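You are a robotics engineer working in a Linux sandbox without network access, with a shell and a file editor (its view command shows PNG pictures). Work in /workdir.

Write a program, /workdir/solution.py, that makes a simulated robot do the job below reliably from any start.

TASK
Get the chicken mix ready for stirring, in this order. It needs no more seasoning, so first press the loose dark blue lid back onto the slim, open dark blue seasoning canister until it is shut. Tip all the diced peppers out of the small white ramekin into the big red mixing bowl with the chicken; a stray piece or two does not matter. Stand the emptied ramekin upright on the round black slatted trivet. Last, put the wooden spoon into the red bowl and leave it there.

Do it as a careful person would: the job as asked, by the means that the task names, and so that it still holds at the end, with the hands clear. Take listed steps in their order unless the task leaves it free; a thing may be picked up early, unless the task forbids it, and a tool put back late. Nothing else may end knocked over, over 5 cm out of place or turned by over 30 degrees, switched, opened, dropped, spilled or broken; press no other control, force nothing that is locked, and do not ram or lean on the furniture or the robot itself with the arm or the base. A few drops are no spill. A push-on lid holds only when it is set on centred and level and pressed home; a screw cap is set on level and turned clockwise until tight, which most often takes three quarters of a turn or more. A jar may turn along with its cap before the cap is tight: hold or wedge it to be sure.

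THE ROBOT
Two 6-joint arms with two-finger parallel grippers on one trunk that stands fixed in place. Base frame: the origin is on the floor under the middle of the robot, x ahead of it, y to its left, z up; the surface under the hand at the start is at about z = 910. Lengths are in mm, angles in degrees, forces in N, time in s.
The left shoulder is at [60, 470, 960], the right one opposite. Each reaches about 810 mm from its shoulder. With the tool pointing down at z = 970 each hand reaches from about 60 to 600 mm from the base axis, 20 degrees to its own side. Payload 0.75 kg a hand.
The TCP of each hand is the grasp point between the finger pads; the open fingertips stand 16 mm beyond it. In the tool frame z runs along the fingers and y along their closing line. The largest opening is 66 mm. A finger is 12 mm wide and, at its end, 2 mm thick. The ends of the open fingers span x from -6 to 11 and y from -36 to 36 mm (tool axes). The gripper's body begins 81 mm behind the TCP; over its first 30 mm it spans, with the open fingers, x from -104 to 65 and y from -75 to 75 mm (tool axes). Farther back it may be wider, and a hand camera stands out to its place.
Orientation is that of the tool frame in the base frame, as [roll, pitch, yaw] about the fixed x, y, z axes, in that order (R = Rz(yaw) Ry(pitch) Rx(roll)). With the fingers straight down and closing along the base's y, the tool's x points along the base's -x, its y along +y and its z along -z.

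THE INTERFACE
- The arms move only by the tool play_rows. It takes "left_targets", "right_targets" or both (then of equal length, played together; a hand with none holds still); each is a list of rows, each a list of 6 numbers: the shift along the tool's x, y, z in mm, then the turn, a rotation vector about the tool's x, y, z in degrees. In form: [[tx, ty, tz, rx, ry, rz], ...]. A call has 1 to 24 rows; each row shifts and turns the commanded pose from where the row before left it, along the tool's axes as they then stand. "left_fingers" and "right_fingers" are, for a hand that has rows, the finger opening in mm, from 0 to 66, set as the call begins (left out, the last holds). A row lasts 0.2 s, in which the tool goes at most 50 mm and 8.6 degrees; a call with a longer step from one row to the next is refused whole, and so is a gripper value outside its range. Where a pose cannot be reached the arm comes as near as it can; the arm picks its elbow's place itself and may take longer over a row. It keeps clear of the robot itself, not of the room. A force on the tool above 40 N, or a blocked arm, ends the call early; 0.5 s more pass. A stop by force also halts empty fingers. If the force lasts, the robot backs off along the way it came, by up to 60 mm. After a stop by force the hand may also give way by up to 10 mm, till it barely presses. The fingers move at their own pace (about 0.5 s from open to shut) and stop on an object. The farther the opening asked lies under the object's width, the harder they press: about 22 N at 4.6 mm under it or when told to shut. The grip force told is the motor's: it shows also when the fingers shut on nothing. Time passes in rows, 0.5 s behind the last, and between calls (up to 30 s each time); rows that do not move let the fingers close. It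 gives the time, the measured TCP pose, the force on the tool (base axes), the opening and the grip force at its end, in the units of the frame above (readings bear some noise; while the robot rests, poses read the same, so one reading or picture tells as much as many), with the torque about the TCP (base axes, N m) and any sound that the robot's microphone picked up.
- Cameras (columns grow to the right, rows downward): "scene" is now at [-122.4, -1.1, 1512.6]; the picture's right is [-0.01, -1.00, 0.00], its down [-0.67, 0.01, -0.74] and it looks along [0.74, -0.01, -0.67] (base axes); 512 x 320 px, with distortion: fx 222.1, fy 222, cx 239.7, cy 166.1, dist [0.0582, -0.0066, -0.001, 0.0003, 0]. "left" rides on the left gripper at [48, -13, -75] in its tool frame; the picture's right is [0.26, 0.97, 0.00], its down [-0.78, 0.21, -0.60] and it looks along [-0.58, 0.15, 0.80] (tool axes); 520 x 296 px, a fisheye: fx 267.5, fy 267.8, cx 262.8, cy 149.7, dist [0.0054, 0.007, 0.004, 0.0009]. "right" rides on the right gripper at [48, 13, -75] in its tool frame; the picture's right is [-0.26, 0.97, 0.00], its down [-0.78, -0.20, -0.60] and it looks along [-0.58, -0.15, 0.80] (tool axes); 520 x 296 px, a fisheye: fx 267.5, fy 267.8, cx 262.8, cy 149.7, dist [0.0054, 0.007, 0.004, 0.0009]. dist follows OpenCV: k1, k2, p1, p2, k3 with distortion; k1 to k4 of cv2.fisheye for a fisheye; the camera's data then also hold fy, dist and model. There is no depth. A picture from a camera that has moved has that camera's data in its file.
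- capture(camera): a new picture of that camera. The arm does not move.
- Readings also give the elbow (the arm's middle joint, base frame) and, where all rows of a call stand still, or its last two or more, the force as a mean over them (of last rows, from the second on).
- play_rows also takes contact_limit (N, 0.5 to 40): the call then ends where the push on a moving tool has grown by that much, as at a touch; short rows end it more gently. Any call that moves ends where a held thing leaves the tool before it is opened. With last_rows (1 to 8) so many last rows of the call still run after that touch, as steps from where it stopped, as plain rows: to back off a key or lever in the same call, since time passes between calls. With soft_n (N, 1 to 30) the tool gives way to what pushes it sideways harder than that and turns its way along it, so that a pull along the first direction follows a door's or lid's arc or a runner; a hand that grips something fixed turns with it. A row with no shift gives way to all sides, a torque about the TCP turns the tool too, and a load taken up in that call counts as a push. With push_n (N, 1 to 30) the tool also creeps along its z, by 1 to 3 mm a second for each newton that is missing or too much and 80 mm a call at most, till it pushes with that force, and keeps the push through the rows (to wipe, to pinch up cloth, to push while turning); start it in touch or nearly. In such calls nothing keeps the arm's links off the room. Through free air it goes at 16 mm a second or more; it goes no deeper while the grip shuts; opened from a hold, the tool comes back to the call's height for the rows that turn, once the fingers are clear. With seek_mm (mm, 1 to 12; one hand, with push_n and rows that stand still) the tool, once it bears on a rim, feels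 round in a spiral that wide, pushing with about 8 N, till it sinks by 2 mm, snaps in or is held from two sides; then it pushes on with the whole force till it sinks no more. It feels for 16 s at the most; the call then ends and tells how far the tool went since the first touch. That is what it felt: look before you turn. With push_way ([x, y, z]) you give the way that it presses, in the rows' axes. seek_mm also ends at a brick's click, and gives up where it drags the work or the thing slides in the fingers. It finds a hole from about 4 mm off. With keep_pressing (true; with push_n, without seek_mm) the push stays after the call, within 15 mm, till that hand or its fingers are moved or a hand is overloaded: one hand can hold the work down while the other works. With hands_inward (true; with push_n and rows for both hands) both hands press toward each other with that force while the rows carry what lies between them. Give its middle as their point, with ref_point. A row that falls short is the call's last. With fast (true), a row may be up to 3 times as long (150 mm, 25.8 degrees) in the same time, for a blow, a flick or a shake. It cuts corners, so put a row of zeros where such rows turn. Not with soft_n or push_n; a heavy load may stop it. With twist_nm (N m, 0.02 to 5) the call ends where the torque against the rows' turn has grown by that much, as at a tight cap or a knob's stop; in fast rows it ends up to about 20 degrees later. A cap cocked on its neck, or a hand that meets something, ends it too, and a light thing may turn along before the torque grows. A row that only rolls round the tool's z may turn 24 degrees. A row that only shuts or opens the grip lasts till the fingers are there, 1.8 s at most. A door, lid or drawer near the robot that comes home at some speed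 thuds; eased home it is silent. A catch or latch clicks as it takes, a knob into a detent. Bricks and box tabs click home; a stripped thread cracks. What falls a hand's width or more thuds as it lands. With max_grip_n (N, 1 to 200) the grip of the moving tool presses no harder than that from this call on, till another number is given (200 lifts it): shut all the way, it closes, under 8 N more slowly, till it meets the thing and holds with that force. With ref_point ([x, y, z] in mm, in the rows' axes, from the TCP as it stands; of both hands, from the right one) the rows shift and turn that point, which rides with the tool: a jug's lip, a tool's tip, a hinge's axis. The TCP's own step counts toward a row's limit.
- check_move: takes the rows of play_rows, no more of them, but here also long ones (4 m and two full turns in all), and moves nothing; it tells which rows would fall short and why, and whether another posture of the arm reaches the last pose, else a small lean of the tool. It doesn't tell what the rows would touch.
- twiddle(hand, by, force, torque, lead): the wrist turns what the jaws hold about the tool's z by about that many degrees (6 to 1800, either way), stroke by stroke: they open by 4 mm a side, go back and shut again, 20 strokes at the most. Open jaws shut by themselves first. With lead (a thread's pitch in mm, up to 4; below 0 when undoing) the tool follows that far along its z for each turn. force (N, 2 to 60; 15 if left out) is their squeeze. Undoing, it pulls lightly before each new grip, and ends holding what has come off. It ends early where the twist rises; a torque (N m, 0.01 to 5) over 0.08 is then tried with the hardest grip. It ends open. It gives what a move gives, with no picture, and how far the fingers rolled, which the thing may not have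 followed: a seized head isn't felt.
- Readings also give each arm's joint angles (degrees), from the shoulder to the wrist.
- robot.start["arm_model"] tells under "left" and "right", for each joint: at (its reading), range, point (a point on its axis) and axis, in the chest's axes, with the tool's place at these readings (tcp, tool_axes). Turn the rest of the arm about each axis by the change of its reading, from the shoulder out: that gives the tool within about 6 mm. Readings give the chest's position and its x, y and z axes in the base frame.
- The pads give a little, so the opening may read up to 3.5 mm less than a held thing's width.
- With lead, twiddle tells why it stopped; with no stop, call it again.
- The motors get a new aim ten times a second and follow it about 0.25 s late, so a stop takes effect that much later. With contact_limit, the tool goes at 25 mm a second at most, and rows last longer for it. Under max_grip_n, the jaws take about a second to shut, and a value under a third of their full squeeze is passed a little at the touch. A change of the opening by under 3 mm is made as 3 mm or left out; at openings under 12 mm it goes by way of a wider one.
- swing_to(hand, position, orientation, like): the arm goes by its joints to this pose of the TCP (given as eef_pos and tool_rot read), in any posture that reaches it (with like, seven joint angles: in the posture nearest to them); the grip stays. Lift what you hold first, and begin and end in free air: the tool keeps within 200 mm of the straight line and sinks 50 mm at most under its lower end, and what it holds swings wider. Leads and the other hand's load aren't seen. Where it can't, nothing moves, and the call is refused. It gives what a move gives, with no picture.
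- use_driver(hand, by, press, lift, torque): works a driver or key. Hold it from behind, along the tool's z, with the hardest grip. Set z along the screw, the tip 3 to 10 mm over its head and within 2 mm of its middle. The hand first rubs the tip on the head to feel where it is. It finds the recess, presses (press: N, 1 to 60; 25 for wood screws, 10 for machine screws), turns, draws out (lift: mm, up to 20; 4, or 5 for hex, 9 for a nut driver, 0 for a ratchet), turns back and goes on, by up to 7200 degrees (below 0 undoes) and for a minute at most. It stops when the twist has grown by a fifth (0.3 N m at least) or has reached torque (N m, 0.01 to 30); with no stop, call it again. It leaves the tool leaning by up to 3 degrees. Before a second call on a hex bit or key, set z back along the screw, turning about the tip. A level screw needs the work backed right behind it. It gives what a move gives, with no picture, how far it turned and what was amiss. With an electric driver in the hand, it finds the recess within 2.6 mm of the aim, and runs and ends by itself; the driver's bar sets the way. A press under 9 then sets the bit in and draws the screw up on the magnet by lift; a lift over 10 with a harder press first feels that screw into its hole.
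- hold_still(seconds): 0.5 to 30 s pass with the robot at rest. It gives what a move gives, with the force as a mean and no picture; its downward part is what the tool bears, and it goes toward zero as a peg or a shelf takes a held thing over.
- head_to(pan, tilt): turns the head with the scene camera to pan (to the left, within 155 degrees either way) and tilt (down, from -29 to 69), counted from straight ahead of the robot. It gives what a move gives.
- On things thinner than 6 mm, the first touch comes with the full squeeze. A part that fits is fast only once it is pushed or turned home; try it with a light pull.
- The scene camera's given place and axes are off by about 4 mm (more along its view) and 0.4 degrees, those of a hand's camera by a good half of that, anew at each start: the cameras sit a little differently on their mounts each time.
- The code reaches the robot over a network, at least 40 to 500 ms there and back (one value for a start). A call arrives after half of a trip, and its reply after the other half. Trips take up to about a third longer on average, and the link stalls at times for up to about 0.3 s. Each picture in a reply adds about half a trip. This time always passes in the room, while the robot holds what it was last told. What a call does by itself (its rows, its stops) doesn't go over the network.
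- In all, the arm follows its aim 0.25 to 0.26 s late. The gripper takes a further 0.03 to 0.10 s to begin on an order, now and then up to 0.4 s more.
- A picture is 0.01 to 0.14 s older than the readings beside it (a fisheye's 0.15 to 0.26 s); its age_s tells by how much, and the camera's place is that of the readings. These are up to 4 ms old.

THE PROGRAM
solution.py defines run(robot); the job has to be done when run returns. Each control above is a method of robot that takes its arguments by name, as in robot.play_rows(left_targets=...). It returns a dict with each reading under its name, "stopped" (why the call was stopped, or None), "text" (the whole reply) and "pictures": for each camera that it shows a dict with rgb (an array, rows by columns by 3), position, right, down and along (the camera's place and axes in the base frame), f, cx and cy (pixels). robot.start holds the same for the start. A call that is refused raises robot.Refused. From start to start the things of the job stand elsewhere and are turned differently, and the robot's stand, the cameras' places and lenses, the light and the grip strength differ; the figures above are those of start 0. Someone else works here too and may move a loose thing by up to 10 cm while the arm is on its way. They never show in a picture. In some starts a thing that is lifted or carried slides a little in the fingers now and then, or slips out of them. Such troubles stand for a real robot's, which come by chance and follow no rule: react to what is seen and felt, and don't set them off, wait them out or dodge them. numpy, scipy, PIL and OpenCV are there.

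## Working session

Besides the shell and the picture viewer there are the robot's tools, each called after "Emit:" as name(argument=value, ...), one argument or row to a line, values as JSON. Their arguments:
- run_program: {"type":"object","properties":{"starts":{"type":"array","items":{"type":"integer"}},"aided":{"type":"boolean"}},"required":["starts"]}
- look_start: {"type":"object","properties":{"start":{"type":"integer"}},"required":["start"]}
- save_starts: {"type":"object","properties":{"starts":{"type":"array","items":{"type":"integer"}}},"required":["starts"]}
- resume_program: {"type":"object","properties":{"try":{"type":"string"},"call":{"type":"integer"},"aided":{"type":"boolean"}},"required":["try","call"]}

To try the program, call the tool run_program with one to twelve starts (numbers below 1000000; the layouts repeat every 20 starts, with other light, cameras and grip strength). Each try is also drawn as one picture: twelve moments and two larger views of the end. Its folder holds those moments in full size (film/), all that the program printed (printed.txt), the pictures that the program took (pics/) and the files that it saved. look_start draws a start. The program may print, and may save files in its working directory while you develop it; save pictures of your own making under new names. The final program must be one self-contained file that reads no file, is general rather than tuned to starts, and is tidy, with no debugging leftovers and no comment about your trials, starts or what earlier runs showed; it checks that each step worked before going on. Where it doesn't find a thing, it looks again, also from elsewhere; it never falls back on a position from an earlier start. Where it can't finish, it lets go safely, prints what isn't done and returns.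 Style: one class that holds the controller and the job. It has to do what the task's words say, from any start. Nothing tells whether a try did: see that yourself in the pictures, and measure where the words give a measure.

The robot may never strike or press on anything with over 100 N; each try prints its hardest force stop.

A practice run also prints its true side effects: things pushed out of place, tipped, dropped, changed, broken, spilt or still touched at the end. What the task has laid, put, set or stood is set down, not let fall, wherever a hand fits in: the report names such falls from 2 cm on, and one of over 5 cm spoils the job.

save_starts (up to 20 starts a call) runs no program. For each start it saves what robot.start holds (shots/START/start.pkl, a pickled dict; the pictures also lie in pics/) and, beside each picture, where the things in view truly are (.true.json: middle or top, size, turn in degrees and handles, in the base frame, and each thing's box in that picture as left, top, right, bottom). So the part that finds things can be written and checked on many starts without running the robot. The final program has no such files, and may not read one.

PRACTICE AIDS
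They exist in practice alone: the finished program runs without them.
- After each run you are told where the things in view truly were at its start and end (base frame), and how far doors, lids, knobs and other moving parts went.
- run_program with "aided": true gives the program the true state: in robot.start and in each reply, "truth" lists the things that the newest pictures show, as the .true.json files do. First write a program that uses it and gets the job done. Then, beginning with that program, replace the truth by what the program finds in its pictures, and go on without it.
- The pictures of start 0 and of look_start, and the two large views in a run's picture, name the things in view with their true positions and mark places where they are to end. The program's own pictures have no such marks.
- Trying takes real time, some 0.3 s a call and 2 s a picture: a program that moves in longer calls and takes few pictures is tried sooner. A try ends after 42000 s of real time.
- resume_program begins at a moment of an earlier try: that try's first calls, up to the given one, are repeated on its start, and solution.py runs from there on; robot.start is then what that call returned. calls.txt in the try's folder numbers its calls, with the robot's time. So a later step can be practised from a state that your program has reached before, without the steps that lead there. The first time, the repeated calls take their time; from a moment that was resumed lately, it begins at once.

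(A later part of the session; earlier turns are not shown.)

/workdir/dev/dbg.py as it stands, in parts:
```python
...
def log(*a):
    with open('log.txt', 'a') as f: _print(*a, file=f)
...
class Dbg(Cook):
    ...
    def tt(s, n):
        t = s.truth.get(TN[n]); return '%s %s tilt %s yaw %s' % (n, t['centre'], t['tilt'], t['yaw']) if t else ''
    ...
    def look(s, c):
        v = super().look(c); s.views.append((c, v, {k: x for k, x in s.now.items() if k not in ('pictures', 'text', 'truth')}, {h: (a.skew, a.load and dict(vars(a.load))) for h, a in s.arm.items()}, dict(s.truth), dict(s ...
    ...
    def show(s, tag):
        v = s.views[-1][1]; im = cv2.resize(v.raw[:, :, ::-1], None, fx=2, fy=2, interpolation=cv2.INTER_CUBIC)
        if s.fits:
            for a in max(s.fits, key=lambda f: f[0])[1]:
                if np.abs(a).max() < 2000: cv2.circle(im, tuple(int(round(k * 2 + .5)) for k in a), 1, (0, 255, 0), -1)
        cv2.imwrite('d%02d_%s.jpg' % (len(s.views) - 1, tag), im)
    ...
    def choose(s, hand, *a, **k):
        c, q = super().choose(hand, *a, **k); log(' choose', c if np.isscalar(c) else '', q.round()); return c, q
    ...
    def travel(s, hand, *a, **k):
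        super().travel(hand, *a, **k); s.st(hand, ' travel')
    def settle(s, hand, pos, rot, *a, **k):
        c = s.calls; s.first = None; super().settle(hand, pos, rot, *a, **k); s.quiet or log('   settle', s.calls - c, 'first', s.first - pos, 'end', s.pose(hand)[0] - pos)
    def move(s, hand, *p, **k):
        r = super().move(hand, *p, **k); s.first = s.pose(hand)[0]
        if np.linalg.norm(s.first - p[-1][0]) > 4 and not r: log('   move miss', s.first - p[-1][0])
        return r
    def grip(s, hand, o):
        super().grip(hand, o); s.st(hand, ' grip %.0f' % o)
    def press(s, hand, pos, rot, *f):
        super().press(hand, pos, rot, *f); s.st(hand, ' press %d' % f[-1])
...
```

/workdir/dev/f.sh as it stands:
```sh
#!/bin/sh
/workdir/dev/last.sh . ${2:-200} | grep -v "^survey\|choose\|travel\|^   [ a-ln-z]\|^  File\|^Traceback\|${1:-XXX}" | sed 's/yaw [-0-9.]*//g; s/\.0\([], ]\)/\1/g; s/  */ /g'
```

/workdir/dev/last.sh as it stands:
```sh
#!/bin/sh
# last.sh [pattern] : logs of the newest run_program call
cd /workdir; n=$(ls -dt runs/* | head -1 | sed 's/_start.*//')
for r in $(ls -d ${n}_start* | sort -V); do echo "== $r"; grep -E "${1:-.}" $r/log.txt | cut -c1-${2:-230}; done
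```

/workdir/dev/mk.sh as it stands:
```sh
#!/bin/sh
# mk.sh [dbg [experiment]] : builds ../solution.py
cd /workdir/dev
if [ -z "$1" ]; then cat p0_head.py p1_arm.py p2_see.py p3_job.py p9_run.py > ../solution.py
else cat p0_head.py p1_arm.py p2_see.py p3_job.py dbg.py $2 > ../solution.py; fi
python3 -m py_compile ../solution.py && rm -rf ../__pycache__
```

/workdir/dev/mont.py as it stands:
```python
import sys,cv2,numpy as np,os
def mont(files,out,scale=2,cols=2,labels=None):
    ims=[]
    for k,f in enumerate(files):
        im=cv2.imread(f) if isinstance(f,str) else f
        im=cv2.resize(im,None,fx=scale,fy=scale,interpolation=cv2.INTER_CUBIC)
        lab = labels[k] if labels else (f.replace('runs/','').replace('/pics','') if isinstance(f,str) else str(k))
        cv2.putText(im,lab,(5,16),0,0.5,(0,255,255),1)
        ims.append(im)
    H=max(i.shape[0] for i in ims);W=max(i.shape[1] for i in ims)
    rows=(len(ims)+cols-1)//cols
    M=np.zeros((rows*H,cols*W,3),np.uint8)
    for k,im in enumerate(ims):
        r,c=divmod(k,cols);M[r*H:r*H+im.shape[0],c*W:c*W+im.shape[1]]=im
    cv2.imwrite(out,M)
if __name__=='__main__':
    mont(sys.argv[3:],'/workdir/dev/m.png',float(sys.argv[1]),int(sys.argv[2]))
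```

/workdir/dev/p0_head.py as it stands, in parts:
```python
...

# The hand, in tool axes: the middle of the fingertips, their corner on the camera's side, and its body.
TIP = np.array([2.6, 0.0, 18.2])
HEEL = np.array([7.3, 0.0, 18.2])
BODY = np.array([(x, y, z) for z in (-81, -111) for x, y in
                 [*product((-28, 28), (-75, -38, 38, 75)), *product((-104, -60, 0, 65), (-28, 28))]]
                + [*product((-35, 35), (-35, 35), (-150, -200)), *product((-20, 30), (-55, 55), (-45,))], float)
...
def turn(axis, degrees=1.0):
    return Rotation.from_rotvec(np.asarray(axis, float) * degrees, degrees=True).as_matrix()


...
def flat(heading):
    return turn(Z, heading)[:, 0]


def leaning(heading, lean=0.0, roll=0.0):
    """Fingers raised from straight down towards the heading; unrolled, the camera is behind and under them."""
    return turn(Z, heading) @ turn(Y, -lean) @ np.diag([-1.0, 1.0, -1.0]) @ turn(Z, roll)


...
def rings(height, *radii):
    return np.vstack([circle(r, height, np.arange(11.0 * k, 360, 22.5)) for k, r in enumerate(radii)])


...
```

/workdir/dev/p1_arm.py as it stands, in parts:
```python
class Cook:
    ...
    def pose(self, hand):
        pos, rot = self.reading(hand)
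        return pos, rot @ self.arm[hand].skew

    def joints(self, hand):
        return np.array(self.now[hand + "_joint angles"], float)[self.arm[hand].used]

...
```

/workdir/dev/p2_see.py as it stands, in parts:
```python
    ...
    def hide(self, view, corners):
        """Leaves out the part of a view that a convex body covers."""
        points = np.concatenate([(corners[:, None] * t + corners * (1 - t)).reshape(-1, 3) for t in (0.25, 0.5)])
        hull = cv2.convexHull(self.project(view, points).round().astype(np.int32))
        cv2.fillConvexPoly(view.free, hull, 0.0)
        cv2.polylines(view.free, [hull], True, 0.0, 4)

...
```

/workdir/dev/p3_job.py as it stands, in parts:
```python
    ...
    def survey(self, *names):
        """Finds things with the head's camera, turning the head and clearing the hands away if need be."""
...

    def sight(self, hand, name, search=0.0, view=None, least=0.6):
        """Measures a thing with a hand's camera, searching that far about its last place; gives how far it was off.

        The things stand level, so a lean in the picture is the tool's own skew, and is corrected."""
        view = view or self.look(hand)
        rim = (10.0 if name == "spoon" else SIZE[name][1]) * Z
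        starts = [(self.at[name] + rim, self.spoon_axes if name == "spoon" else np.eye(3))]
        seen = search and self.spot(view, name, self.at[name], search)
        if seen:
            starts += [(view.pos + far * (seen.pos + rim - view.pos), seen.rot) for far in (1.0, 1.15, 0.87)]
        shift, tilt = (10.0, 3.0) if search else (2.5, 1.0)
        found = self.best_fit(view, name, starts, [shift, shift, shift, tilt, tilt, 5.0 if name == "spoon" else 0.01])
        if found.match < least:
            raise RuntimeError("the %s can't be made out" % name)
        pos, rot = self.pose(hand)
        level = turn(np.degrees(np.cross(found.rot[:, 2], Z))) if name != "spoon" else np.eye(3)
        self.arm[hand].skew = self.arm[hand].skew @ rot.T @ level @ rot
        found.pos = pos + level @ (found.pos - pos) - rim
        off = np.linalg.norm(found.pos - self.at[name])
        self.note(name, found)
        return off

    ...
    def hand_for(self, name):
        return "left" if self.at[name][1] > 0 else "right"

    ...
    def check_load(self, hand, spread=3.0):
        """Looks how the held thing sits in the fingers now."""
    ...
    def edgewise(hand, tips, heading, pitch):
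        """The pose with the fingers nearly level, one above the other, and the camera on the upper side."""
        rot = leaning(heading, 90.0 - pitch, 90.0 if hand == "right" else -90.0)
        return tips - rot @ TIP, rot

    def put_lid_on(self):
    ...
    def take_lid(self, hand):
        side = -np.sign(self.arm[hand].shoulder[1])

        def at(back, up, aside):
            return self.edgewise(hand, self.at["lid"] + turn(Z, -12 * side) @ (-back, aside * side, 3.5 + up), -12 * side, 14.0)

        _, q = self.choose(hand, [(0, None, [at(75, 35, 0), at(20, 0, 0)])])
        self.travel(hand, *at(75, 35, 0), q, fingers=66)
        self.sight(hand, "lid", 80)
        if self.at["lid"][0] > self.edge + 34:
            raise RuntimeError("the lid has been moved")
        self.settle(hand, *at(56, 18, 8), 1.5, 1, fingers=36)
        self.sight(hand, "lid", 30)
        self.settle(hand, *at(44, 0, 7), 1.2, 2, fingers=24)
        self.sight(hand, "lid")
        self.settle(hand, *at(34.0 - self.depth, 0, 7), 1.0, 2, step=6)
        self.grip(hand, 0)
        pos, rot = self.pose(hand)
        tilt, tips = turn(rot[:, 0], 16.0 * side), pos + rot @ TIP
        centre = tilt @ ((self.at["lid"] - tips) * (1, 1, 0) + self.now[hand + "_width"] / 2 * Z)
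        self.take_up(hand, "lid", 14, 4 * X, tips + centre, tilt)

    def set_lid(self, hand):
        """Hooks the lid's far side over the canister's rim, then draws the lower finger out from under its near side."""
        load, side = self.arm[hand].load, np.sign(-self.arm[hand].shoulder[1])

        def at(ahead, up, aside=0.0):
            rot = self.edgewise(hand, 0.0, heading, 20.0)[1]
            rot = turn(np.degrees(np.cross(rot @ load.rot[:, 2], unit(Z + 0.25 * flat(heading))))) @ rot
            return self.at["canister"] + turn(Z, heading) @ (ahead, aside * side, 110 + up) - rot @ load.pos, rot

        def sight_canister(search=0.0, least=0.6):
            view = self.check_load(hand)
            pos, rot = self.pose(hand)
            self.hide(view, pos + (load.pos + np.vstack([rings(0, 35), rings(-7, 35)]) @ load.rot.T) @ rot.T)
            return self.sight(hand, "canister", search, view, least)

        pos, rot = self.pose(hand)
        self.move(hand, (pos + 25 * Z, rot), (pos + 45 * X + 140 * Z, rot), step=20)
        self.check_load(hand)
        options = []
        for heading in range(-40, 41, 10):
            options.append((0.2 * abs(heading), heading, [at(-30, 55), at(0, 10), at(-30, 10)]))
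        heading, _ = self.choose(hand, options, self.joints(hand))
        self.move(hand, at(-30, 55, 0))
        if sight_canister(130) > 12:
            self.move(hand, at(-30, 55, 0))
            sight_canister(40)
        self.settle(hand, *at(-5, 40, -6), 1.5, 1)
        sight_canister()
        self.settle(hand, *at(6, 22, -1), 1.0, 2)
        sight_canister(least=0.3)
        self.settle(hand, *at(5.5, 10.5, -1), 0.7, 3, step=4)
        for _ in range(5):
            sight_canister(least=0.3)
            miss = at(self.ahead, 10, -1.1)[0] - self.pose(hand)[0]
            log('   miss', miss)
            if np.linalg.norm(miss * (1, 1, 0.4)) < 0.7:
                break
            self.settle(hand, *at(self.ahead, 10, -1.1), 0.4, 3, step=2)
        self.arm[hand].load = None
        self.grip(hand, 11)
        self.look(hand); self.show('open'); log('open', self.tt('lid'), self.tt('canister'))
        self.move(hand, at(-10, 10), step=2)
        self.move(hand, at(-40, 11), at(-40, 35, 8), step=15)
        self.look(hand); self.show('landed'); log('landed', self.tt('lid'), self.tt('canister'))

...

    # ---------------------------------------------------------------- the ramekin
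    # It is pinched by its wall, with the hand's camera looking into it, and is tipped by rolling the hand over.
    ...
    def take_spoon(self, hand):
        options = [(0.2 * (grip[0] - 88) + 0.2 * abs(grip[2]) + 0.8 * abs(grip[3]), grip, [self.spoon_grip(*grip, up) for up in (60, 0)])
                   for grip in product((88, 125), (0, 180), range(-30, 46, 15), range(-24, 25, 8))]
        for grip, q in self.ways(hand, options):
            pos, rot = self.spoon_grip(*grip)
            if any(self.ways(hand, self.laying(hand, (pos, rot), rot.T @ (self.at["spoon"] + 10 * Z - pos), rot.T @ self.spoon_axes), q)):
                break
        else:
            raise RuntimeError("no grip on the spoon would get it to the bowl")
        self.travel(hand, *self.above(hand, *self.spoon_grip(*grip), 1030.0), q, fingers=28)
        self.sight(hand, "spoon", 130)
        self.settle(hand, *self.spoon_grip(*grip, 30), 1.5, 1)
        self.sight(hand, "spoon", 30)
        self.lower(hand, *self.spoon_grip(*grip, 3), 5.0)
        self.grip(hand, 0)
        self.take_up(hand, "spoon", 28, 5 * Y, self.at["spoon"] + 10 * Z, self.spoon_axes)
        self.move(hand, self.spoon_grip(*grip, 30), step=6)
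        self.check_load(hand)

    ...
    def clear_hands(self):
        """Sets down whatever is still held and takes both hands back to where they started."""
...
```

Emit:
run_program(
  starts=[0,1,2,5],
  aided=true,
)

```text
start 0: the program ran to its end; ended at 124 s after 94 calls; force stops 0; side effects: none; picture: runs/043_start0/film.png
truly, at the start (base frame, mm): seasoning canister middle [400.0, -280.0, 965.0], turned -90.0 degrees; ramekin middle [360.0, 190.0, 939.0], turned -90.0 degrees; mixing bowl middle [400.0, -50.0, 966.0], turned -90.0 degrees; trivet middle [340.0, 360.0, 919.0], turned -90.0 degrees; wooden spoon middle [537.0, -345.0, 922.0], turned -89.0 degrees; canister lid middle [340.0, -380.0, 914.0], turned -90.0 degrees; spoon rest middle [537.0, -335.0, 917.0], turned -89.0 degrees; top worktop unit drawer middle [458.0, 370.0, 780.0], slid to 0.0 (shut 0.0, open 475.0)
truly, at the end (base frame, mm): seasoning canister middle [396.0, -280.0, 965.0], turned -90.0 degrees; ramekin middle [360.0, 190.0, 939.0], turned -90.0 degrees; mixing bowl middle [400.0, -50.0, 966.0], turned -90.0 degrees; trivet middle [340.0, 360.0, 919.0], turned -90.0 degrees; wooden spoon middle [537.0, -345.0, 922.0], turned -89.0 degrees; canister lid middle [402.0, -283.0, 1022.0], turned -71.0 degrees; spoon rest middle [537.0, -335.0, 917.0], turned -89.0 degrees; top worktop unit drawer middle [458.0, 370.0, 780.0], slid to 0.0 (shut 0.0, open 475.0)
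truly, parts that move: top worktop unit drawer slides from 0 (shut) to 475 (open) mm: 0 at the start, 0 to 0 on the way, 0 at the end; right pan cupboard door turns from 0 (shut) to 108 (open) degrees: 0 at the start, 0 to 0 on the way, 0 at the end; left pan cupboard door turns from 0 (shut) to 108 (open) degrees: 0 at the start, 0 to 0 on the way, 0 at the end

start 1: the program ran to its end; ended at 131 s after 90 calls; force stops 0; side effects: none; picture: runs/043_start1/film.png
truly, at the start (base frame, mm): seasoning canister middle [400.0, -280.0, 965.0], turned -90.0 degrees; ramekin middle [360.0, 190.0, 939.0], turned -90.0 degrees; mixing bowl middle [400.0, -50.0, 966.0], turned -90.0 degrees; trivet middle [340.0, 360.0, 919.0], turned -90.0 degrees; wooden spoon middle [537.0, -345.0, 922.0], turned -89.0 degrees; canister lid middle [340.0, -380.0, 914.0], turned -90.0 degrees; spoon rest middle [537.0, -335.0, 917.0], turned -89.0 degrees; top worktop unit drawer middle [458.0, 370.0, 780.0], slid to 0.0 (shut 0.0, open 475.0); chip bowl middle [580.0, -750.0, 953.0], turned -90.0 degrees
truly, at the end (base frame, mm): seasoning canister middle [393.0, -281.0, 965.0], turned -92.0 degrees; ramekin middle [360.0, 190.0, 939.0], turned -90.0 degrees; mixing bowl middle [400.0, -50.0, 966.0], turned -90.0 degrees; trivet middle [340.0, 360.0, 919.0], turned -90.0 degrees; wooden spoon middle [537.0, -345.0, 922.0], turned -89.0 degrees; canister lid middle [393.0, -281.0, 1018.0], turned -74.0 degrees; spoon rest middle [537.0, -335.0, 917.0], turned -89.0 degrees; top worktop unit drawer middle [458.0, 370.0, 780.0], slid to 0.0 (shut 0.0, open 475.0)
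truly, parts that move: top worktop unit drawer slides from 0 (shut) to 475 (open) mm: 0 at the start, 0 to 0 on the way, 0 at the end; right pan cupboard door turns from 0 (shut) to 108 (open) degrees: 0 at the start, 0 to 0 on the way, 0 at the end; left pan cupboard door turns from 0 (shut) to 108 (open) degrees: 0 at the start, 0 to 0 on the way, 0 at the end

start 2: the program ran to its end; ended at 57 s after 38 calls; force stops 0; side effects: none; picture: runs/043_start2/film.png
truly, at the start (base frame, mm): seasoning canister middle [400.0, -180.0, 965.0], turned -90.0 degrees; ramekin middle [360.0, 290.0, 939.0], turned -90.0 degrees; mixing bowl middle [400.0, 50.0, 966.0], turned -90.0 degrees; trivet middle [340.0, 460.0, 919.0], turned -90.0 degrees; wooden spoon middle [537.0, -245.0, 922.0], turned -89.0 degrees; canister lid middle [340.0, -280.0, 914.0], turned -90.0 degrees; chip bowl middle [580.0, -650.0, 953.0], turned -90.0 degrees; top worktop unit drawer middle [458.0, 470.0, 780.0], slid to 0.0 (shut 0.0, open 475.0); spoon rest middle [537.0, -235.0, 917.0], turned -89.0 degrees
truly, at the end (base frame, mm): seasoning canister middle [400.0, -180.0, 965.0], turned -90.0 degrees; ramekin middle [360.0, 290.0, 939.0], turned -90.0 degrees; mixing bowl middle [400.0, 50.0, 966.0], turned -90.0 degrees; trivet middle [340.0, 460.0, 919.0], turned -90.0 degrees; wooden spoon middle [537.0, -245.0, 922.0], turned -89.0 degrees; canister lid middle [258.0, -193.0, 914.0], turned -144.0 degrees; spoon rest middle [537.0, -235.0, 917.0], turned -89.0 degrees; top worktop unit drawer middle [458.0, 470.0, 780.0], slid to 0.0 (shut 0.0, open 475.0)
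truly, parts that move: top worktop unit drawer slides from 0 (shut) to 475 (open) mm: 0 at the start, 0 to 0 on the way, 0 at the end; right pan cupboard door turns from 0 (shut) to 108 (open) degrees: 0 at the start, 0 to 0 on the way, 0 at the end

start 5: the program ran to its end; ended at 116 s after 97 calls; force stops 1, the hardest at 40 N; side effects: none; picture: runs/043_start5/film.png
truly, at the start (base frame, mm): seasoning canister middle [400.0, -230.0, 965.0], turned -90.0 degrees; ramekin middle [360.0, 240.0, 939.0], turned -90.0 degrees; mixing bowl middle [400.0, 0.0, 966.0], turned -90.0 degrees; trivet middle [340.0, 410.0, 919.0], turned -90.0 degrees; wooden spoon middle [537.0, -295.0, 922.0], turned -89.0 degrees; canister lid middle [340.0, -330.0, 914.0], turned -90.0 degrees; spoon rest middle [537.0, -285.0, 917.0], turned -89.0 degrees; top worktop unit drawer middle [458.0, 420.0, 780.0], slid to 0.0 (shut 0.0, open 475.0); chip bowl middle [580.0, -700.0, 953.0], turned -90.0 degrees
truly, at the end (base frame, mm): seasoning canister middle [391.0, -233.0, 965.0], turned -90.0 degrees; ramekin middle [360.0, 240.0, 939.0], turned -90.0 degrees; mixing bowl middle [400.0, 0.0, 966.0], turned -90.0 degrees; trivet middle [340.0, 410.0, 919.0], turned -90.0 degrees; wooden spoon middle [537.0, -295.0, 922.0], turned -89.0 degrees; canister lid middle [394.0, -231.0, 1022.0], turned -71.0 degrees; spoon rest middle [537.0, -285.0, 917.0], turned -89.0 degrees; top worktop unit drawer middle [458.0, 420.0, 780.0], slid to 0.0 (shut 0.0, open 475.0)
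truly, parts that move: top worktop unit drawer slides from 0 (shut) to 475 (open) mm: 0 at the start, 0 to 0 on the way, 0 at the end; right pan cupboard door turns from 0 (shut) to 108 (open) degrees: 0 at the start, 0 to 0 on the way, 0 at the end; left pan cupboard door turns from 0 (shut) to 108 (open) degrees: 0 at the start, 0 to 0 on the way, 0 at the end
pressing ended early: stopped in row 6 (right hand): the force on the tool passed its limit at 40 N (the readings are from after the stop); the commanded pose is now the measured one
```

```bash
cd /workdir; dev/last.sh . 220 | awk '/^==/{p=0;print} /  miss/{p=1} p' | grep -v "sight v[0-9]* canister\|choose\|travel\|grip" | sed 's/yaw [-0-9.]*//g; s/\.0\([], ]\)/\1/g; s/  */ /g; s/^ load.*true/ true/; s/ramekin.*//; s/ w 0 g.*//'
```

```text
== runs/043_start0
 miss [-2.3 0.1 -0.1]
 true lid [399, -279, 1031] tilt 14 canister [399, -280, 966] tilt 1 
 miss [-2.2 0.2 -1.5]
 true lid [397, -280, 1027] tilt 14 canister [396, -280, 965] tilt 0 
 miss [-0.6 1.5 2. ]
 true lid [396, -278, 1029] tilt 14 canister [395, -279, 966] tilt 1 
 miss [-0.1 -0.3 -0.9]
open lid [401, -281, 1025] tilt 15 canister [396, -280, 965] tilt 0 
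landed lid [401, -281, 1022] tilt 8 canister [396, -280, 965] tilt 0 
survey c77 lidded canister [ 401.8 -290.6] [ 5.8 -10.6]
 sight v22 lidded canister [ 402.4 -278.9 911.2] err [6.4 1.1 1.2] skew [ 2.8 -1.6 0. ] score 0.87 match 0.77/8
 sight v23 lidded canister [ 405.3 -280. 910.8] err [9.3 0. 0.8] skew [ 6.1 -4.6 -0. ] score 0.86 match 0.69/8
 press 10 c86 t=114 pos [ 408.5 -279.3 1040.7] lead [ 1. -3.4 -9. ] F [ 5.8 4.3 22.3]
 lid [401, -281, 1022] tilt 8 canister [396, -280, 965] tilt 0 
 press 18 c88 t=116 pos [ 409.2 -280.5 1040.8] lead [ 1.2 -5.4 -16.9] F [13.1 9.7 36.4]
 lid [402, -283, 1022] tilt 8 canister [396, -280, 965] tilt 0 
 press 24 c90 t=119 pos [ 409.6 -281.2 1040.8] lead [ 1.3 -7. -22.7] F [4.8 1.6 9.4] w 0.3 g 0.4 q [26 10 81 4 93 -2]
 lid [402, -283, 1022] tilt 7 canister [396, -280, 965] tilt 0 
 press 28 c92 t=122 pos [ 409.7 -281.4 1040.7] lead [ 1.6 -8.4 -26.4] F [ 5.1 3.7 13.4] w 0.3 g 0 q [26 10 81 4 93 -2]
 lid [402, -283, 1022] tilt 7 canister [396, -280, 965] tilt 0 
 move miss [-1.1 3.9 11.9]
Traceback (most recent call last):
 File "solution.py", line 1117, in run
 try: j.run()
 ~~~~~^^
 File "solution.py", line 1124, in run
 s.put_lid_on(); s.press_lid()
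 ~~~~~~~~~~~^^
 File "solution.py", line 827, in press_lid
 raise RuntimeError("the lid has not snapped home")
RuntimeError: the lid has not snapped home
END t=124 calls 94 lid [402, -283, 1022] tilt 7 canister [396, -280, 965] tilt 0 
== runs/043_start1
 miss [-3. -1. -0.2]
 true lid [398, -279, 1029] tilt 14 canister [398, -280, 966] tilt 1 
 miss [-2.9 0.2 0.1]
 true lid [396, -279, 1030] tilt 14 canister [397, -280, 966] tilt 2 
 miss [-1.2 -1.1 -1.5]
 true lid [394, -278, 1029] tilt 14 canister [392, -281, 965] tilt 1 
 miss [-1.1 -0.8 -0.1]
 true lid [393, -280, 1028] tilt 14 canister [392, -281, 965] tilt 0 
 miss [-0.9 -0.4 -0. ]
open lid [394, -280, 1026] tilt 14 canister [393, -281, 965] tilt 0 
landed lid [393, -281, 1020] tilt 0 canister [393, -281, 965] tilt 0 
survey c79 lidded canister [ 396.7 -278.4] [3.7 2.6]
 sight v24 lidded canister [ 390.4 -277.9 908.7] err [-2.6 3.1 -1.3] skew [ 4.3 -0.3 0. ] score 0.78 match 1.00/2
 sight v25 lidded canister [ 394.1 -278.8 910.3] err [1.1 2.2 0.3] skew [ 8.3 -3.4 -0.1] score 0.53 match 0.80/8
 TEXT 89 ['heard: snap']
 press 10 c89 t=129 pos [ 396.6 -278.4 1039.7] lead [ 2. -4.5 -8.7] F [-1.9 0.9 17.6]
END t=131 calls 90 lid [393, -281, 1018] tilt 0 canister [393, -281, 965] tilt 0 
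== runs/043_start2
== runs/043_start5
 miss [-3.5 -1.9 -0.2]
 true lid [398, -230, 1028] tilt 16 canister [398, -230, 966] tilt 1 
 miss [-2. -1. -0.6]
 true lid [397, -231, 1027] tilt 16 canister [396, -232, 965] tilt 0 
 miss [-2.2 -0.8 -0. ]
 true lid [395, -231, 1027] tilt 16 canister [394, -232, 965] tilt 0 
 miss [-1.7 -0.9 0.4]
 true lid [394, -232, 1027] tilt 16 canister [391, -232, 965] tilt 0 
 miss [-1.1 0.1 -0.5]
open lid [393, -231, 1026] tilt 15 canister [391, -232, 965] tilt 0 
landed lid [394, -230, 1022] tilt 7 canister [391, -232, 965] tilt 0 
survey c84 lidded canister [ 406.6 -233.5] [15.6 -1.5]
 sight v24 lidded canister [ 396.8 -224.7 909.1] err [ 5.8 7.3 -0.9] skew [ 4.8 -5.9 0. ] score 0.87 match 0.97/3
 sight v25 lidded canister [ 395.7 -227.3 910.7] err [4.7 4.7 0.7] skew [ 6.3 -7. 0.1] score 0.84 match 0.83/8
 press 10 c92 t=110 pos [ 397.9 -225.7 1041.5] lead [ 2.9 -3.6 -10.3] F [-11.9 -3.9 9.7]
 lid [394, -230, 1021] tilt 6 canister [391, -232, 965] tilt 0 
 press 18 c94 t=112 pos [ 398.1 -226.4 1040.9] lead [ 4.4 -5.7 -17.9] F [ 7. 10.3 33. ]
 lid [394, -231, 1021] tilt 5 canister [391, -232, 965] tilt 0 
 STOP 96 play_rows stopped in row 6 (right hand): the force on the tool passed its limit at 40 N (the reading
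PRINT pressing ended early: stopped in row 6 (right hand): the force on the tool passed its limit at 40 N (the readings are from after the stop); the commanded pose is now the measured one
 move miss [ 0.1 -0.1 5.6]
Traceback (most recent call last):
 File "solution.py", line 1117, in run
 try: j.run()
 ~~~~~^^
 File "solution.py", line 1124, in run
 s.put_lid_on(); s.press_lid()
 ~~~~~~~~~~~^^
 File "solution.py", line 827, in press_lid
 raise RuntimeError("the lid has not snapped home")
RuntimeError: the lid has not snapped home
END t=116 calls 97 lid [394, -231, 1022] tilt 4 canister [391, -233, 965] tilt 0 
```

```bash
cd /workdir; grep -v "^  File\|^    " runs/043_start2/log.txt | cut -c1-200 | sed 's/yaw [-0-9.]*//g; s/\.0\([], ]\)/\1/g; s/  */ /g'; grep -v "^  File\|^    " runs/042_start2/log.txt | cut -c1-200 | sed 's/yaw [-0-9.]*//g; s/\.0\([], ]\)/\1/g; s/  */ /g' | head -22; python3 dev/mont.py 0.6 2 runs/043_start1/d2[45]* runs/043_start0/d2[23]*
```

```text
survey c1 canister [ 415.1 -177.6] [15.1 2.4] bowl [406.9 56.5] [6.9 6.5]
survey c2 lid [ 348.3 -275.2] [8.3 4.8]
 inside 123.3 true 120 [ 350.3 -276. 910. ] score 0.95 match 1.00
 choose [ 34. -0. 104. 0. 76. 87.]
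 travel c4 t=5 pos [ 349. -273.7 990.1] lead [-0.4 0.9 -2. ] F [ 2.3 -0.8 6.2] w 43.9 g 0 q [ 34 0 104 0 76 86]
 sight v2 lid [ 342. -281.9 909.5] err [ 2. -1.9 -1. ] skew [ 0.1 -0.5 0. ] score 1.00 match 1.00/2
 travel c12 t=19 pos [ 300.4 -470.4 1158.2] lead [-4.2 0. 9.5] F [ 4.1 1.2 -4.1] w 66 g 0.1 q [ 0 -19 90 0 109 0]
survey c13 canister [ 415. -177.3] [15. 2.7] bowl [406.8 56.5] [6.8 6.5]
survey c14 lid [ 265.4 -231.3] [7.4 5.7]
 inside 40.1 true 38 [ 267.1 -232. 910. ] score 0.85 match 1.00
 choose [ 49. -6. 111. 0. 75. 107.]
 travel c16 t=24 pos [ 265.8 -227.9 990. ] lead [-0.5 -0.7 -2.1] F [0.7 1.2 6.3] w 43.9 g 0.1 q [ 49 -6 111 0 76 107]
 sight v5 lid [ 260.3 -239.1 910. ] err [ 2.3 -2.1 -0.5] skew [ 0.7 -0.9 0. ] score 0.88 match 1.00/2
 travel c24 t=38 pos [ 300.7 -470.2 1157.7] lead [-5.9 -0.1 6.1] F [9.8 0.2 1.7] w 66 g 0.1 q [ 0 -18 90 1 110 0]
survey c25 canister [ 415.7 -177.8] [15.7 2.2] bowl [406.8 56.6] [6.8 6.6]
survey c26 lid [ 243. -197.6] [7. 5.4]
 inside 17.5 true 16 [ 244.5 -197.8 910. ] score 0.72 match 1.00
 choose [ 106. 17. 122. -59. 97. -125.]
 travel c28 t=44 pos [ 152.4 -179.8 954. ] lead [ 0.3 -1.9 -1.7] F [-2.8 3. 5.2] w 66 g 0 q [ 107 17 122 -60 97 -125]
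 sight v8 lid [ 236.3 -197.5 912.2] err [0.3 5.5 1.7] skew [ 0.3 -0.7 0.4] score 0.44 match 1.00/1
 sight v9 lid [ 235.9 -197.1 912.1] err [-0.1 5.9 1.6] skew [ 0.3 -0.7 0.5] score 0.57 match 0.98/1
 sight v10 lid [ 235.6 -196.8 911.9] err [-0.4 6.2 1.4] skew [ 0.2 -0.8 0.4] score 0.00 match 0.94/1
 grip 0 c37 t=54 pos [ 195.2 -183.5 922. ] lead [-0.4 3.8 8.8] F [ 1.3 -0.7 -1. ] w 7.6 g 33 q [ 100 21 126 -65 89 -121]
 STOP 38 play_rows stopped in row 9 (right hand): the held thing left the tool; the commanded pose is now the
", line 690, in put_lid_on
RuntimeError: stopped in row 9 (right hand): the held thing left the tool; the commanded pose is now the measured one

END t=57 calls 38 lid [258, -193, 914] tilt 180 canister [400, -180, 965] tilt 0 ramekin [360, 290, 939] tilt 0 bowl [400, 50, 966] tilt 0 
survey c1 canister [ 415.2 -177.6] [15.2 2.4] bowl [406.9 56.5] [6.9 6.5]
survey c2 lid [ 348.3 -275.2] [8.3 4.8]
 inside 123.3 true 120 [ 350.3 -276. 910. ] score 0.95 match 1.00
 choose [ 34. -0. 104. 0. 76. 87.]
 travel c4 t=5 pos [ 348.7 -272.8 990.6] lead [-0.1 0.1 -2.5] F [1.4 0.6 6.2] w 43.9 g 0 q [ 34 0 104 0 77 86]
 sight v2 lid [ 341.7 -282.2 909.6] err [ 1.7 -2.2 -0.9] skew [ 0.3 -0.4 0. ] score 1.00 match 0.99/2
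 travel c12 t=20 pos [ 300.2 -469.8 1157.4] lead [-4. -0.6 10.3] F [ 1.9 1. -8.5] w 66 g 0.1 q [ 0 -19 91 1 109 0]
survey c13 canister [ 415.1 -177.4] [15.1 2.6] bowl [406.8 56.6] [6.8 6.6]
survey c14 lid [ 265.9 -231.4] [6.9 5.6]
 inside 40.5 true 39 [ 267.5 -231.8 910. ] score 0.86 match 1.00
 choose [ 49. -6. 111. 0. 75. 107.]
 travel c16 t=25 pos [ 266.1 -227.8 989.8] lead [-0.2 -0.8 -1.9] F [1.4 0.7 6.3] w 43.9 g 0.1 q [ 49 -6 111 0 75 106]
 sight v5 lid [ 260.7 -238.8 909.9] err [ 1.7 -1.8 -0.6] skew [ 0.6 -0.8 0. ] score 0.88 match 1.00/2
 travel c24 t=38 pos [ 300.6 -470.1 1158. ] lead [-5.8 -0.2 5.8] F [11.7 -1.4 4.9] w 66 g 0.1 q [ 0 -19 90 1 110 0]
survey c25 canister [ 415.5 -177.7] [15.5 2.3] bowl [406.8 56.4] [6.8 6.4]
survey c26 lid [ 243.7 -197.7] [6.7 5.3]
 inside 18.1 true 17 [ 245.1 -198. 910. ] score 0.73 match 1.00
 choose [ 106. 17. 122. -59. 97. -125.]
 travel c28 t=44 pos [ 153.3 -180.1 953.8] lead [ 0.1 -1.8 -1.5] F [-2.6 3.4 5.2] w 66 g 0 q [ 107 17 122 -60 97 -125]
 sight v8 lid [ 236.8 -197.7 911.8] err [-0.2 5.3 1.3] skew [ 0.4 -0.7 0.4] score 0.44 match 1.00/1
 sight v9 lid [ 236.6 -197.4 912.1] err [-0.4 5.6 1.6] skew [ 0.3 -0.7 0.5] score 0.57 match 1.00/1
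 sight v10 lid [ 236.3 -197. 911.9] err [-0.7 6. 1.4] skew [ 0.2 -0.7 0.4] score 0.00 match 0.95/1
```

View /workdir/dev/m.png

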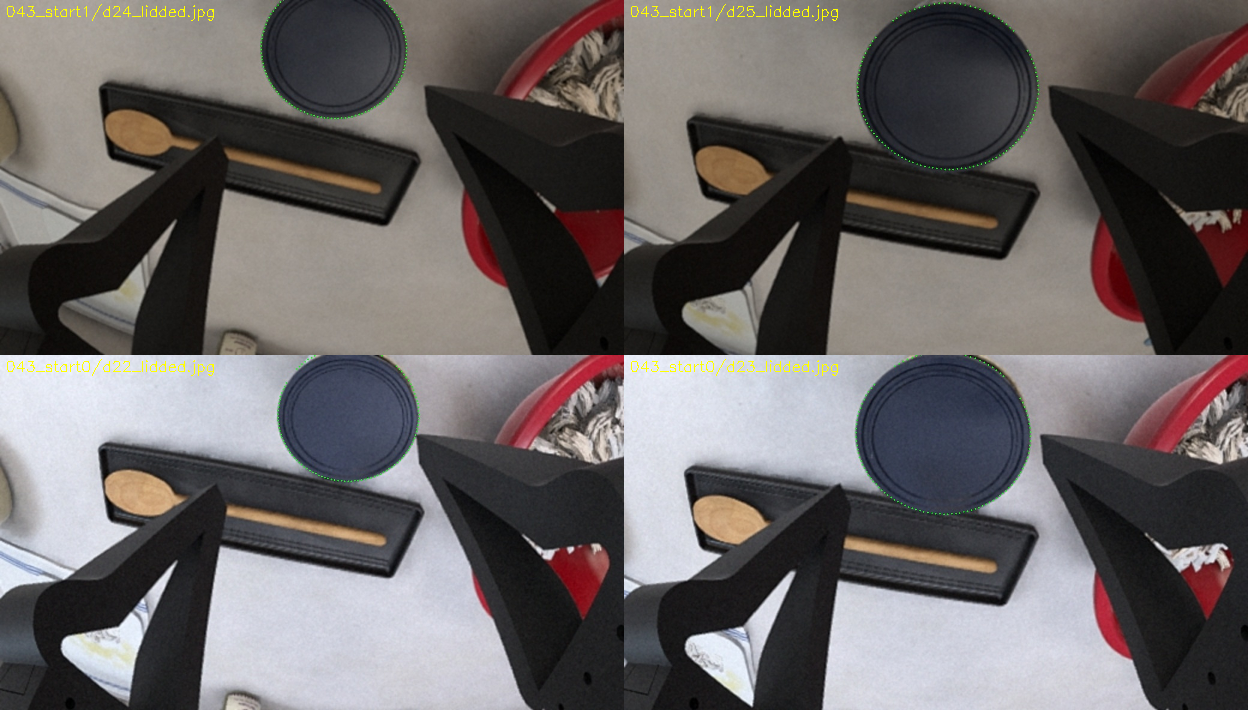

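```bash
cd /workdir/dev; cp p3_job.py old/p3_farhook.py; python3 - <<'E'
s=open('p3_job.py').read()
a=s.index("    def set_lid(self, hand):")
b=s.index("    # ---------------------------------------------------------------- the ramekin")
s=s[:a]+'''    def set_lid(self, hand):
        """Lays the lid on the canister's rim, short of the middle so that the lower finger stays outside the wall."""
        load = self.arm[hand].load

        def at(back, up):
            rot = self.edgewise(hand, 0.0, heading, 5.0)[1]
            rot = turn(np.degrees(np.cross(rot @ load.rot[:, 2], Z))) @ rot
            short = 35.0 + back - flat(heading) @ rot @ (load.pos - TIP)
            return self.at["canister"] + (110 + up) * Z - short * flat(heading) - rot @ load.pos, rot

        def sight_canister(search):
            view = self.check_load(hand)
            pos, rot = self.pose(hand)
            self.hide(view, pos + (load.pos + np.vstack([rings(0, 35), rings(-7, 35)]) @ load.rot.T) @ rot.T)
            return self.sight(hand, "canister", search, view)

        pos, rot = self.pose(hand)
        self.move(hand, (pos + 12 * Z, rot), (pos + 40 * X + 22 * Z, rot), step=10)
        self.check_load(hand)
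        options = []
        for heading in range(-40, 41, 10):
            options.append((0.2 * abs(heading), heading, [at(20, 55), at(0, 7), at(30, 7)]))
        heading, _ = self.choose(hand, options, self.joints(hand))
        self.move(hand, (pos + 55 * X + 140 * Z, rot), at(20, 55))
        if sight_canister(130) > 12:
            self.move(hand, at(20, 55))
            sight_canister(40)
        self.settle(hand, *at(0, 32), 1.5, 1)
        sight_canister(0)
        self.settle(hand, *at(0, 7), 1.0, 2, step=5)
        self.check_load(hand)
        self.short = self.at["canister"] - at(0, 7)[0] - at(0, 7)[1] @ load.pos
        self.arm[hand].load = None
        self.grip(hand, 24)
        self.look(hand); self.show('open'); log('open', self.short, self.tt('lid'), self.tt('canister'))
        self.move(hand, at(35, 7), step=6)
        self.look(hand); self.show('landed'); log('landed', self.tt('lid'), self.tt('canister'))

    def centre_lid(self):
        """Pushes the canister into the notch between the open fingers, then rights them until they have the lid there too."""
        self.clear_hands()
        self.survey("lidded canister")
        hand = self.hand_for("canister")

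        def at(ahead, up, lean):
            rot = leaning(heading, lean)
            return self.at["canister"] + (113.5 + up) * Z + ahead * flat(heading) - rot @ TOE, rot

        options = []
        for heading in range(-40, 41, 10):
            options.append((0.2 * abs(heading), heading, [at(-20, 55, 20), at(-40, -21, 42), at(0, -21, 42), at(0, -21, 18)]))
        heading, q = self.choose(hand, options)
        short = self.short @ flat(heading) + 2
        self.arm[hand].skew = np.eye(3)
        self.travel(hand, *at(-20, 55, 20), q, fingers=66)
        self.sight(hand, "lidded canister", 130, least=0.4, level=False)
        self.settle(hand, *at(-30, 18, 35), 1.5, 1)
        self.sight(hand, "lidded canister", 30, least=0.4, level=False)
        self.settle(hand, *at(-40, -21, 42), 1.5, 1, fingers=40, step=10)
        self.look(hand); self.show('before'); log('before', self.tt('lid'), self.tt('canister'))
        self.move(hand, at(short - 21, -21, 42), step=3)
        self.look(hand); self.show('pushed'); log('pushed', self.tt('lid'), self.tt('canister'))
        self.move(hand, at(short - 19, -21, 18), step=3, swing=2)
        self.look(hand); self.show('swept'); log('swept', self.tt('lid'), self.tt('canister'))
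        self.move(hand, at(short - 40, -19, 18), step=3)
        self.move(hand, at(short - 40, 20, 18), at(short, 30, 18), fingers=66)
        self.at["lidded canister"] = self.at["canister"] + (short + 5) * flat(heading)
        self.sight(hand, "lidded canister", 30, least=0.4, level=False)
        log('centred', self.tt('lid'), self.tt('canister'))
        self.press_lid(hand, heading)

    def press_lid(self, hand, heading):
        def at(up):
            rot = leaning(heading, 18.0)
            return self.at["canister"] + (113.5 + up) * Z - rot @ TIP, rot

        self.settle(hand, *at(10), 1.2, 2, fingers=0, rest=2)
        self.move(hand, at(-1), step=3)
        for force in (10, 16, 21, 25, 29):
            self.press(hand, *at(-1), *np.linspace(force - 5, force, 5))
            if "snap" in self.now["text"] or np.linalg.norm(self.now[hand + "_ft_force"]) > 32:
                break
        snapped = "snap" in self.now["text"]
        self.move(hand, at(22), step=5)
        if not snapped:
            raise RuntimeError("the lid has not snapped home")

'''+s[b:]
s=s.replace("def sight(self, hand, name, search=0.0, view=None, least=0.6):","def sight(self, hand, name, search=0.0, view=None, least=0.6, level=True):")
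s=s.replace('''        shift, tilt = (10.0, 3.0) if search else (2.5, 1.0)
''','''        shift, tilt = (10.0, 3.0 if level else 8.0) if search else (2.5, 1.0)
''')
s=s.replace('''        level = turn(np.degrees(np.cross(found.rot[:, 2], Z))) if name != "spoon" else np.eye(3)
        self.arm[hand].skew = self.arm[hand].skew @ rot.T @ level @ rot
        found.pos = pos + level @ (found.pos - pos) - rim
''','''        righting = turn(np.degrees(np.cross(found.rot[:, 2], Z))) if level else np.eye(3)
        self.arm[hand].skew = self.arm[hand].skew @ rot.T @ righting @ rot
        found.pos = pos + righting @ (found.pos - pos) - rim
''')
s=s.replace('self.sight(hand, "spoon", 130)','self.sight(hand, "spoon", 130, level=False)').replace('self.sight(hand, "spoon", 30)','self.sight(hand, "spoon", 30, level=False)')
s=s.replace("(10.0, 3.0 if level else 8.0)","(10.0, 8.0 if name == \"lidded canister\" else 3.0)")
s=s.replace("at(34.0 - self.depth, 0, 7)","at(24, 0, 7)")
open('p3_job.py','w').write(s)
s=open('p0_head.py').read()
s=s.replace('''their corner on the camera's side, and its body.''','''their corners on the camera's side and the other, and its body.''')
s=s.replace('''HEEL = np.array([7.3, 0.0, 18.2])
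''','''HEEL = np.array([7.3, 0.0, 18.2])
TOE = np.array([-2.1, 0.0, 18.2])
''')
open('p0_head.py','w').write(s)
E
cat > e5.py <<'E'
class E(Dbg):
    def run(s):
        s.put_lid_on(); s.centre_lid()
EXP = E
E
cat > g.sh <<'E'
#!/bin/sh
# g.sh from-regex exclude-regex : condensed log from the first line that matches
/workdir/dev/last.sh . 230 | awk -v r="$1" '/^==/{p=0;print} $0~r{p=1} p' | grep -v "choose\|travel\|^  File\|^    \|^Traceback\|^$\|${2:-XXX}" | sed 's/ yaw [-0-9.]*//g; s/\.0\([], ]\)/\1/g; s/  */ /g; s/ ramekin \[.*bowl.*//; s/ w 0 g.*//; s/canister/can/g'
E
chmod +x g.sh; ./mk.sh dbg e5.py
```

```text
(no output)
```

Emit:
run_program(
  starts=[0,1,5],
  aided=true,
)

```text
start 0: the program ran to its end; ended at 85 s after 58 calls; force stops 0; side effects: none; picture: runs/044_start0/film.png
truly, at the start (base frame, mm): seasoning canister middle [400.0, -280.0, 965.0], turned -90.0 degrees; ramekin middle [360.0, 190.0, 939.0], turned -90.0 degrees; mixing bowl middle [400.0, -50.0, 966.0], turned -90.0 degrees; trivet middle [340.0, 360.0, 919.0], turned -90.0 degrees; wooden spoon middle [537.0, -345.0, 922.0], turned -89.0 degrees; canister lid middle [340.0, -380.0, 914.0], turned -90.0 degrees; spoon rest middle [537.0, -335.0, 917.0], turned -89.0 degrees; top worktop unit drawer middle [458.0, 370.0, 780.0], slid to 0.0 (shut 0.0, open 475.0)
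truly, at the end (base frame, mm): seasoning canister middle [400.0, -280.0, 965.0], turned -90.0 degrees; ramekin middle [360.0, 190.0, 939.0], turned -90.0 degrees; mixing bowl middle [400.0, -50.0, 966.0], turned -90.0 degrees; trivet middle [340.0, 360.0, 919.0], turned -90.0 degrees; wooden spoon middle [537.0, -345.0, 922.0], turned -89.0 degrees; canister lid middle [323.0, -253.0, 914.0], turned -156.0 degrees; spoon rest middle [537.0, -335.0, 917.0], turned -89.0 degrees; top worktop unit drawer middle [458.0, 370.0, 780.0], slid to 0.0 (shut 0.0, open 475.0)
truly, parts that move: top worktop unit drawer slides from 0 (shut) to 475 (open) mm: 0 at the start, 0 to 0 on the way, 0 at the end; right pan cupboard door turns from 0 (shut) to 108 (open) degrees: 0 at the start, 0 to 0 on the way, 0 at the end; left pan cupboard door turns from 0 (shut) to 108 (open) degrees: 0 at the start, 0 to 0 on the way, 0 at the end

start 1: the program ran to its end; ended at 125 s after 76 calls; force stops 0; side effects: none; picture: runs/044_start1/film.png
truly, at the start (base frame, mm): seasoning canister middle [400.0, -280.0, 965.0], turned -90.0 degrees; ramekin middle [360.0, 190.0, 939.0], turned -90.0 degrees; mixing bowl middle [400.0, -50.0, 966.0], turned -90.0 degrees; trivet middle [340.0, 360.0, 919.0], turned -90.0 degrees; wooden spoon middle [537.0, -345.0, 922.0], turned -89.0 degrees; canister lid middle [340.0, -380.0, 914.0], turned -90.0 degrees; spoon rest middle [537.0, -335.0, 917.0], turned -89.0 degrees; top worktop unit drawer middle [458.0, 370.0, 780.0], slid to 0.0 (shut 0.0, open 475.0); chip bowl middle [580.0, -750.0, 953.0], turned -90.0 degrees
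truly, at the end (base frame, mm): seasoning canister middle [410.0, -277.0, 965.0], turned -76.0 degrees; ramekin middle [360.0, 190.0, 939.0], turned -90.0 degrees; mixing bowl middle [400.0, -50.0, 966.0], turned -90.0 degrees; trivet middle [340.0, 360.0, 919.0], turned -90.0 degrees; wooden spoon middle [537.0, -345.0, 922.0], turned -89.0 degrees; canister lid middle [302.0, -339.0, 914.0], turned 36.0 degrees; spoon rest middle [537.0, -335.0, 917.0], turned -89.0 degrees; top worktop unit drawer middle [458.0, 370.0, 780.0], slid to 0.0 (shut 0.0, open 475.0); cheese bowl middle [600.0, 110.0, 946.0], turned -90.0 degrees
truly, parts that move: top worktop unit drawer slides from 0 (shut) to 475 (open) mm: 0 at the start, 0 to 0 on the way, 0 at the end; right pan cupboard door turns from 0 (shut) to 108 (open) degrees: 0 at the start, 0 to 0 on the way, 0 at the end; left pan cupboard door turns from 0 (shut) to 108 (open) degrees: 0 at the start, 0 to 0 on the way, 0 at the end

start 5: the program ran to its end; ended at 105 s after 81 calls; force stops 0; side effects: none; picture: runs/044_start5/film.png
truly, at the start (base frame, mm): seasoning canister middle [400.0, -230.0, 965.0], turned -90.0 degrees; ramekin middle [360.0, 240.0, 939.0], turned -90.0 degrees; mixing bowl middle [400.0, 0.0, 966.0], turned -90.0 degrees; trivet middle [340.0, 410.0, 919.0], turned -90.0 degrees; wooden spoon middle [537.0, -295.0, 922.0], turned -89.0 degrees; canister lid middle [340.0, -330.0, 914.0], turned -90.0 degrees; spoon rest middle [537.0, -285.0, 917.0], turned -89.0 degrees; top worktop unit drawer middle [458.0, 420.0, 780.0], slid to 0.0 (shut 0.0, open 475.0); chip bowl middle [580.0, -700.0, 953.0], turned -90.0 degrees
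truly, at the end (base frame, mm): seasoning canister middle [395.0, -233.0, 965.0], turned -82.0 degrees; ramekin middle [360.0, 240.0, 939.0], turned -90.0 degrees; mixing bowl middle [400.0, 0.0, 966.0], turned -90.0 degrees; trivet middle [340.0, 410.0, 919.0], turned -90.0 degrees; wooden spoon middle [537.0, -295.0, 922.0], turned -89.0 degrees; canister lid middle [395.0, -233.0, 1018.0], turned -52.0 degrees; spoon rest middle [537.0, -285.0, 917.0], turned -89.0 degrees; top worktop unit drawer middle [458.0, 420.0, 780.0], slid to 0.0 (shut 0.0, open 475.0)
truly, parts that move: top worktop unit drawer slides from 0 (shut) to 475 (open) mm: 0 at the start, 0 to 0 on the way, 0 at the end; right pan cupboard door turns from 0 (shut) to 108 (open) degrees: 0 at the start, 0 to 0 on the way, 0 at the end; left pan cupboard door turns from 0 (shut) to 108 (open) degrees: 0 at the start, 0 to 0 on the way, 0 at the end
```

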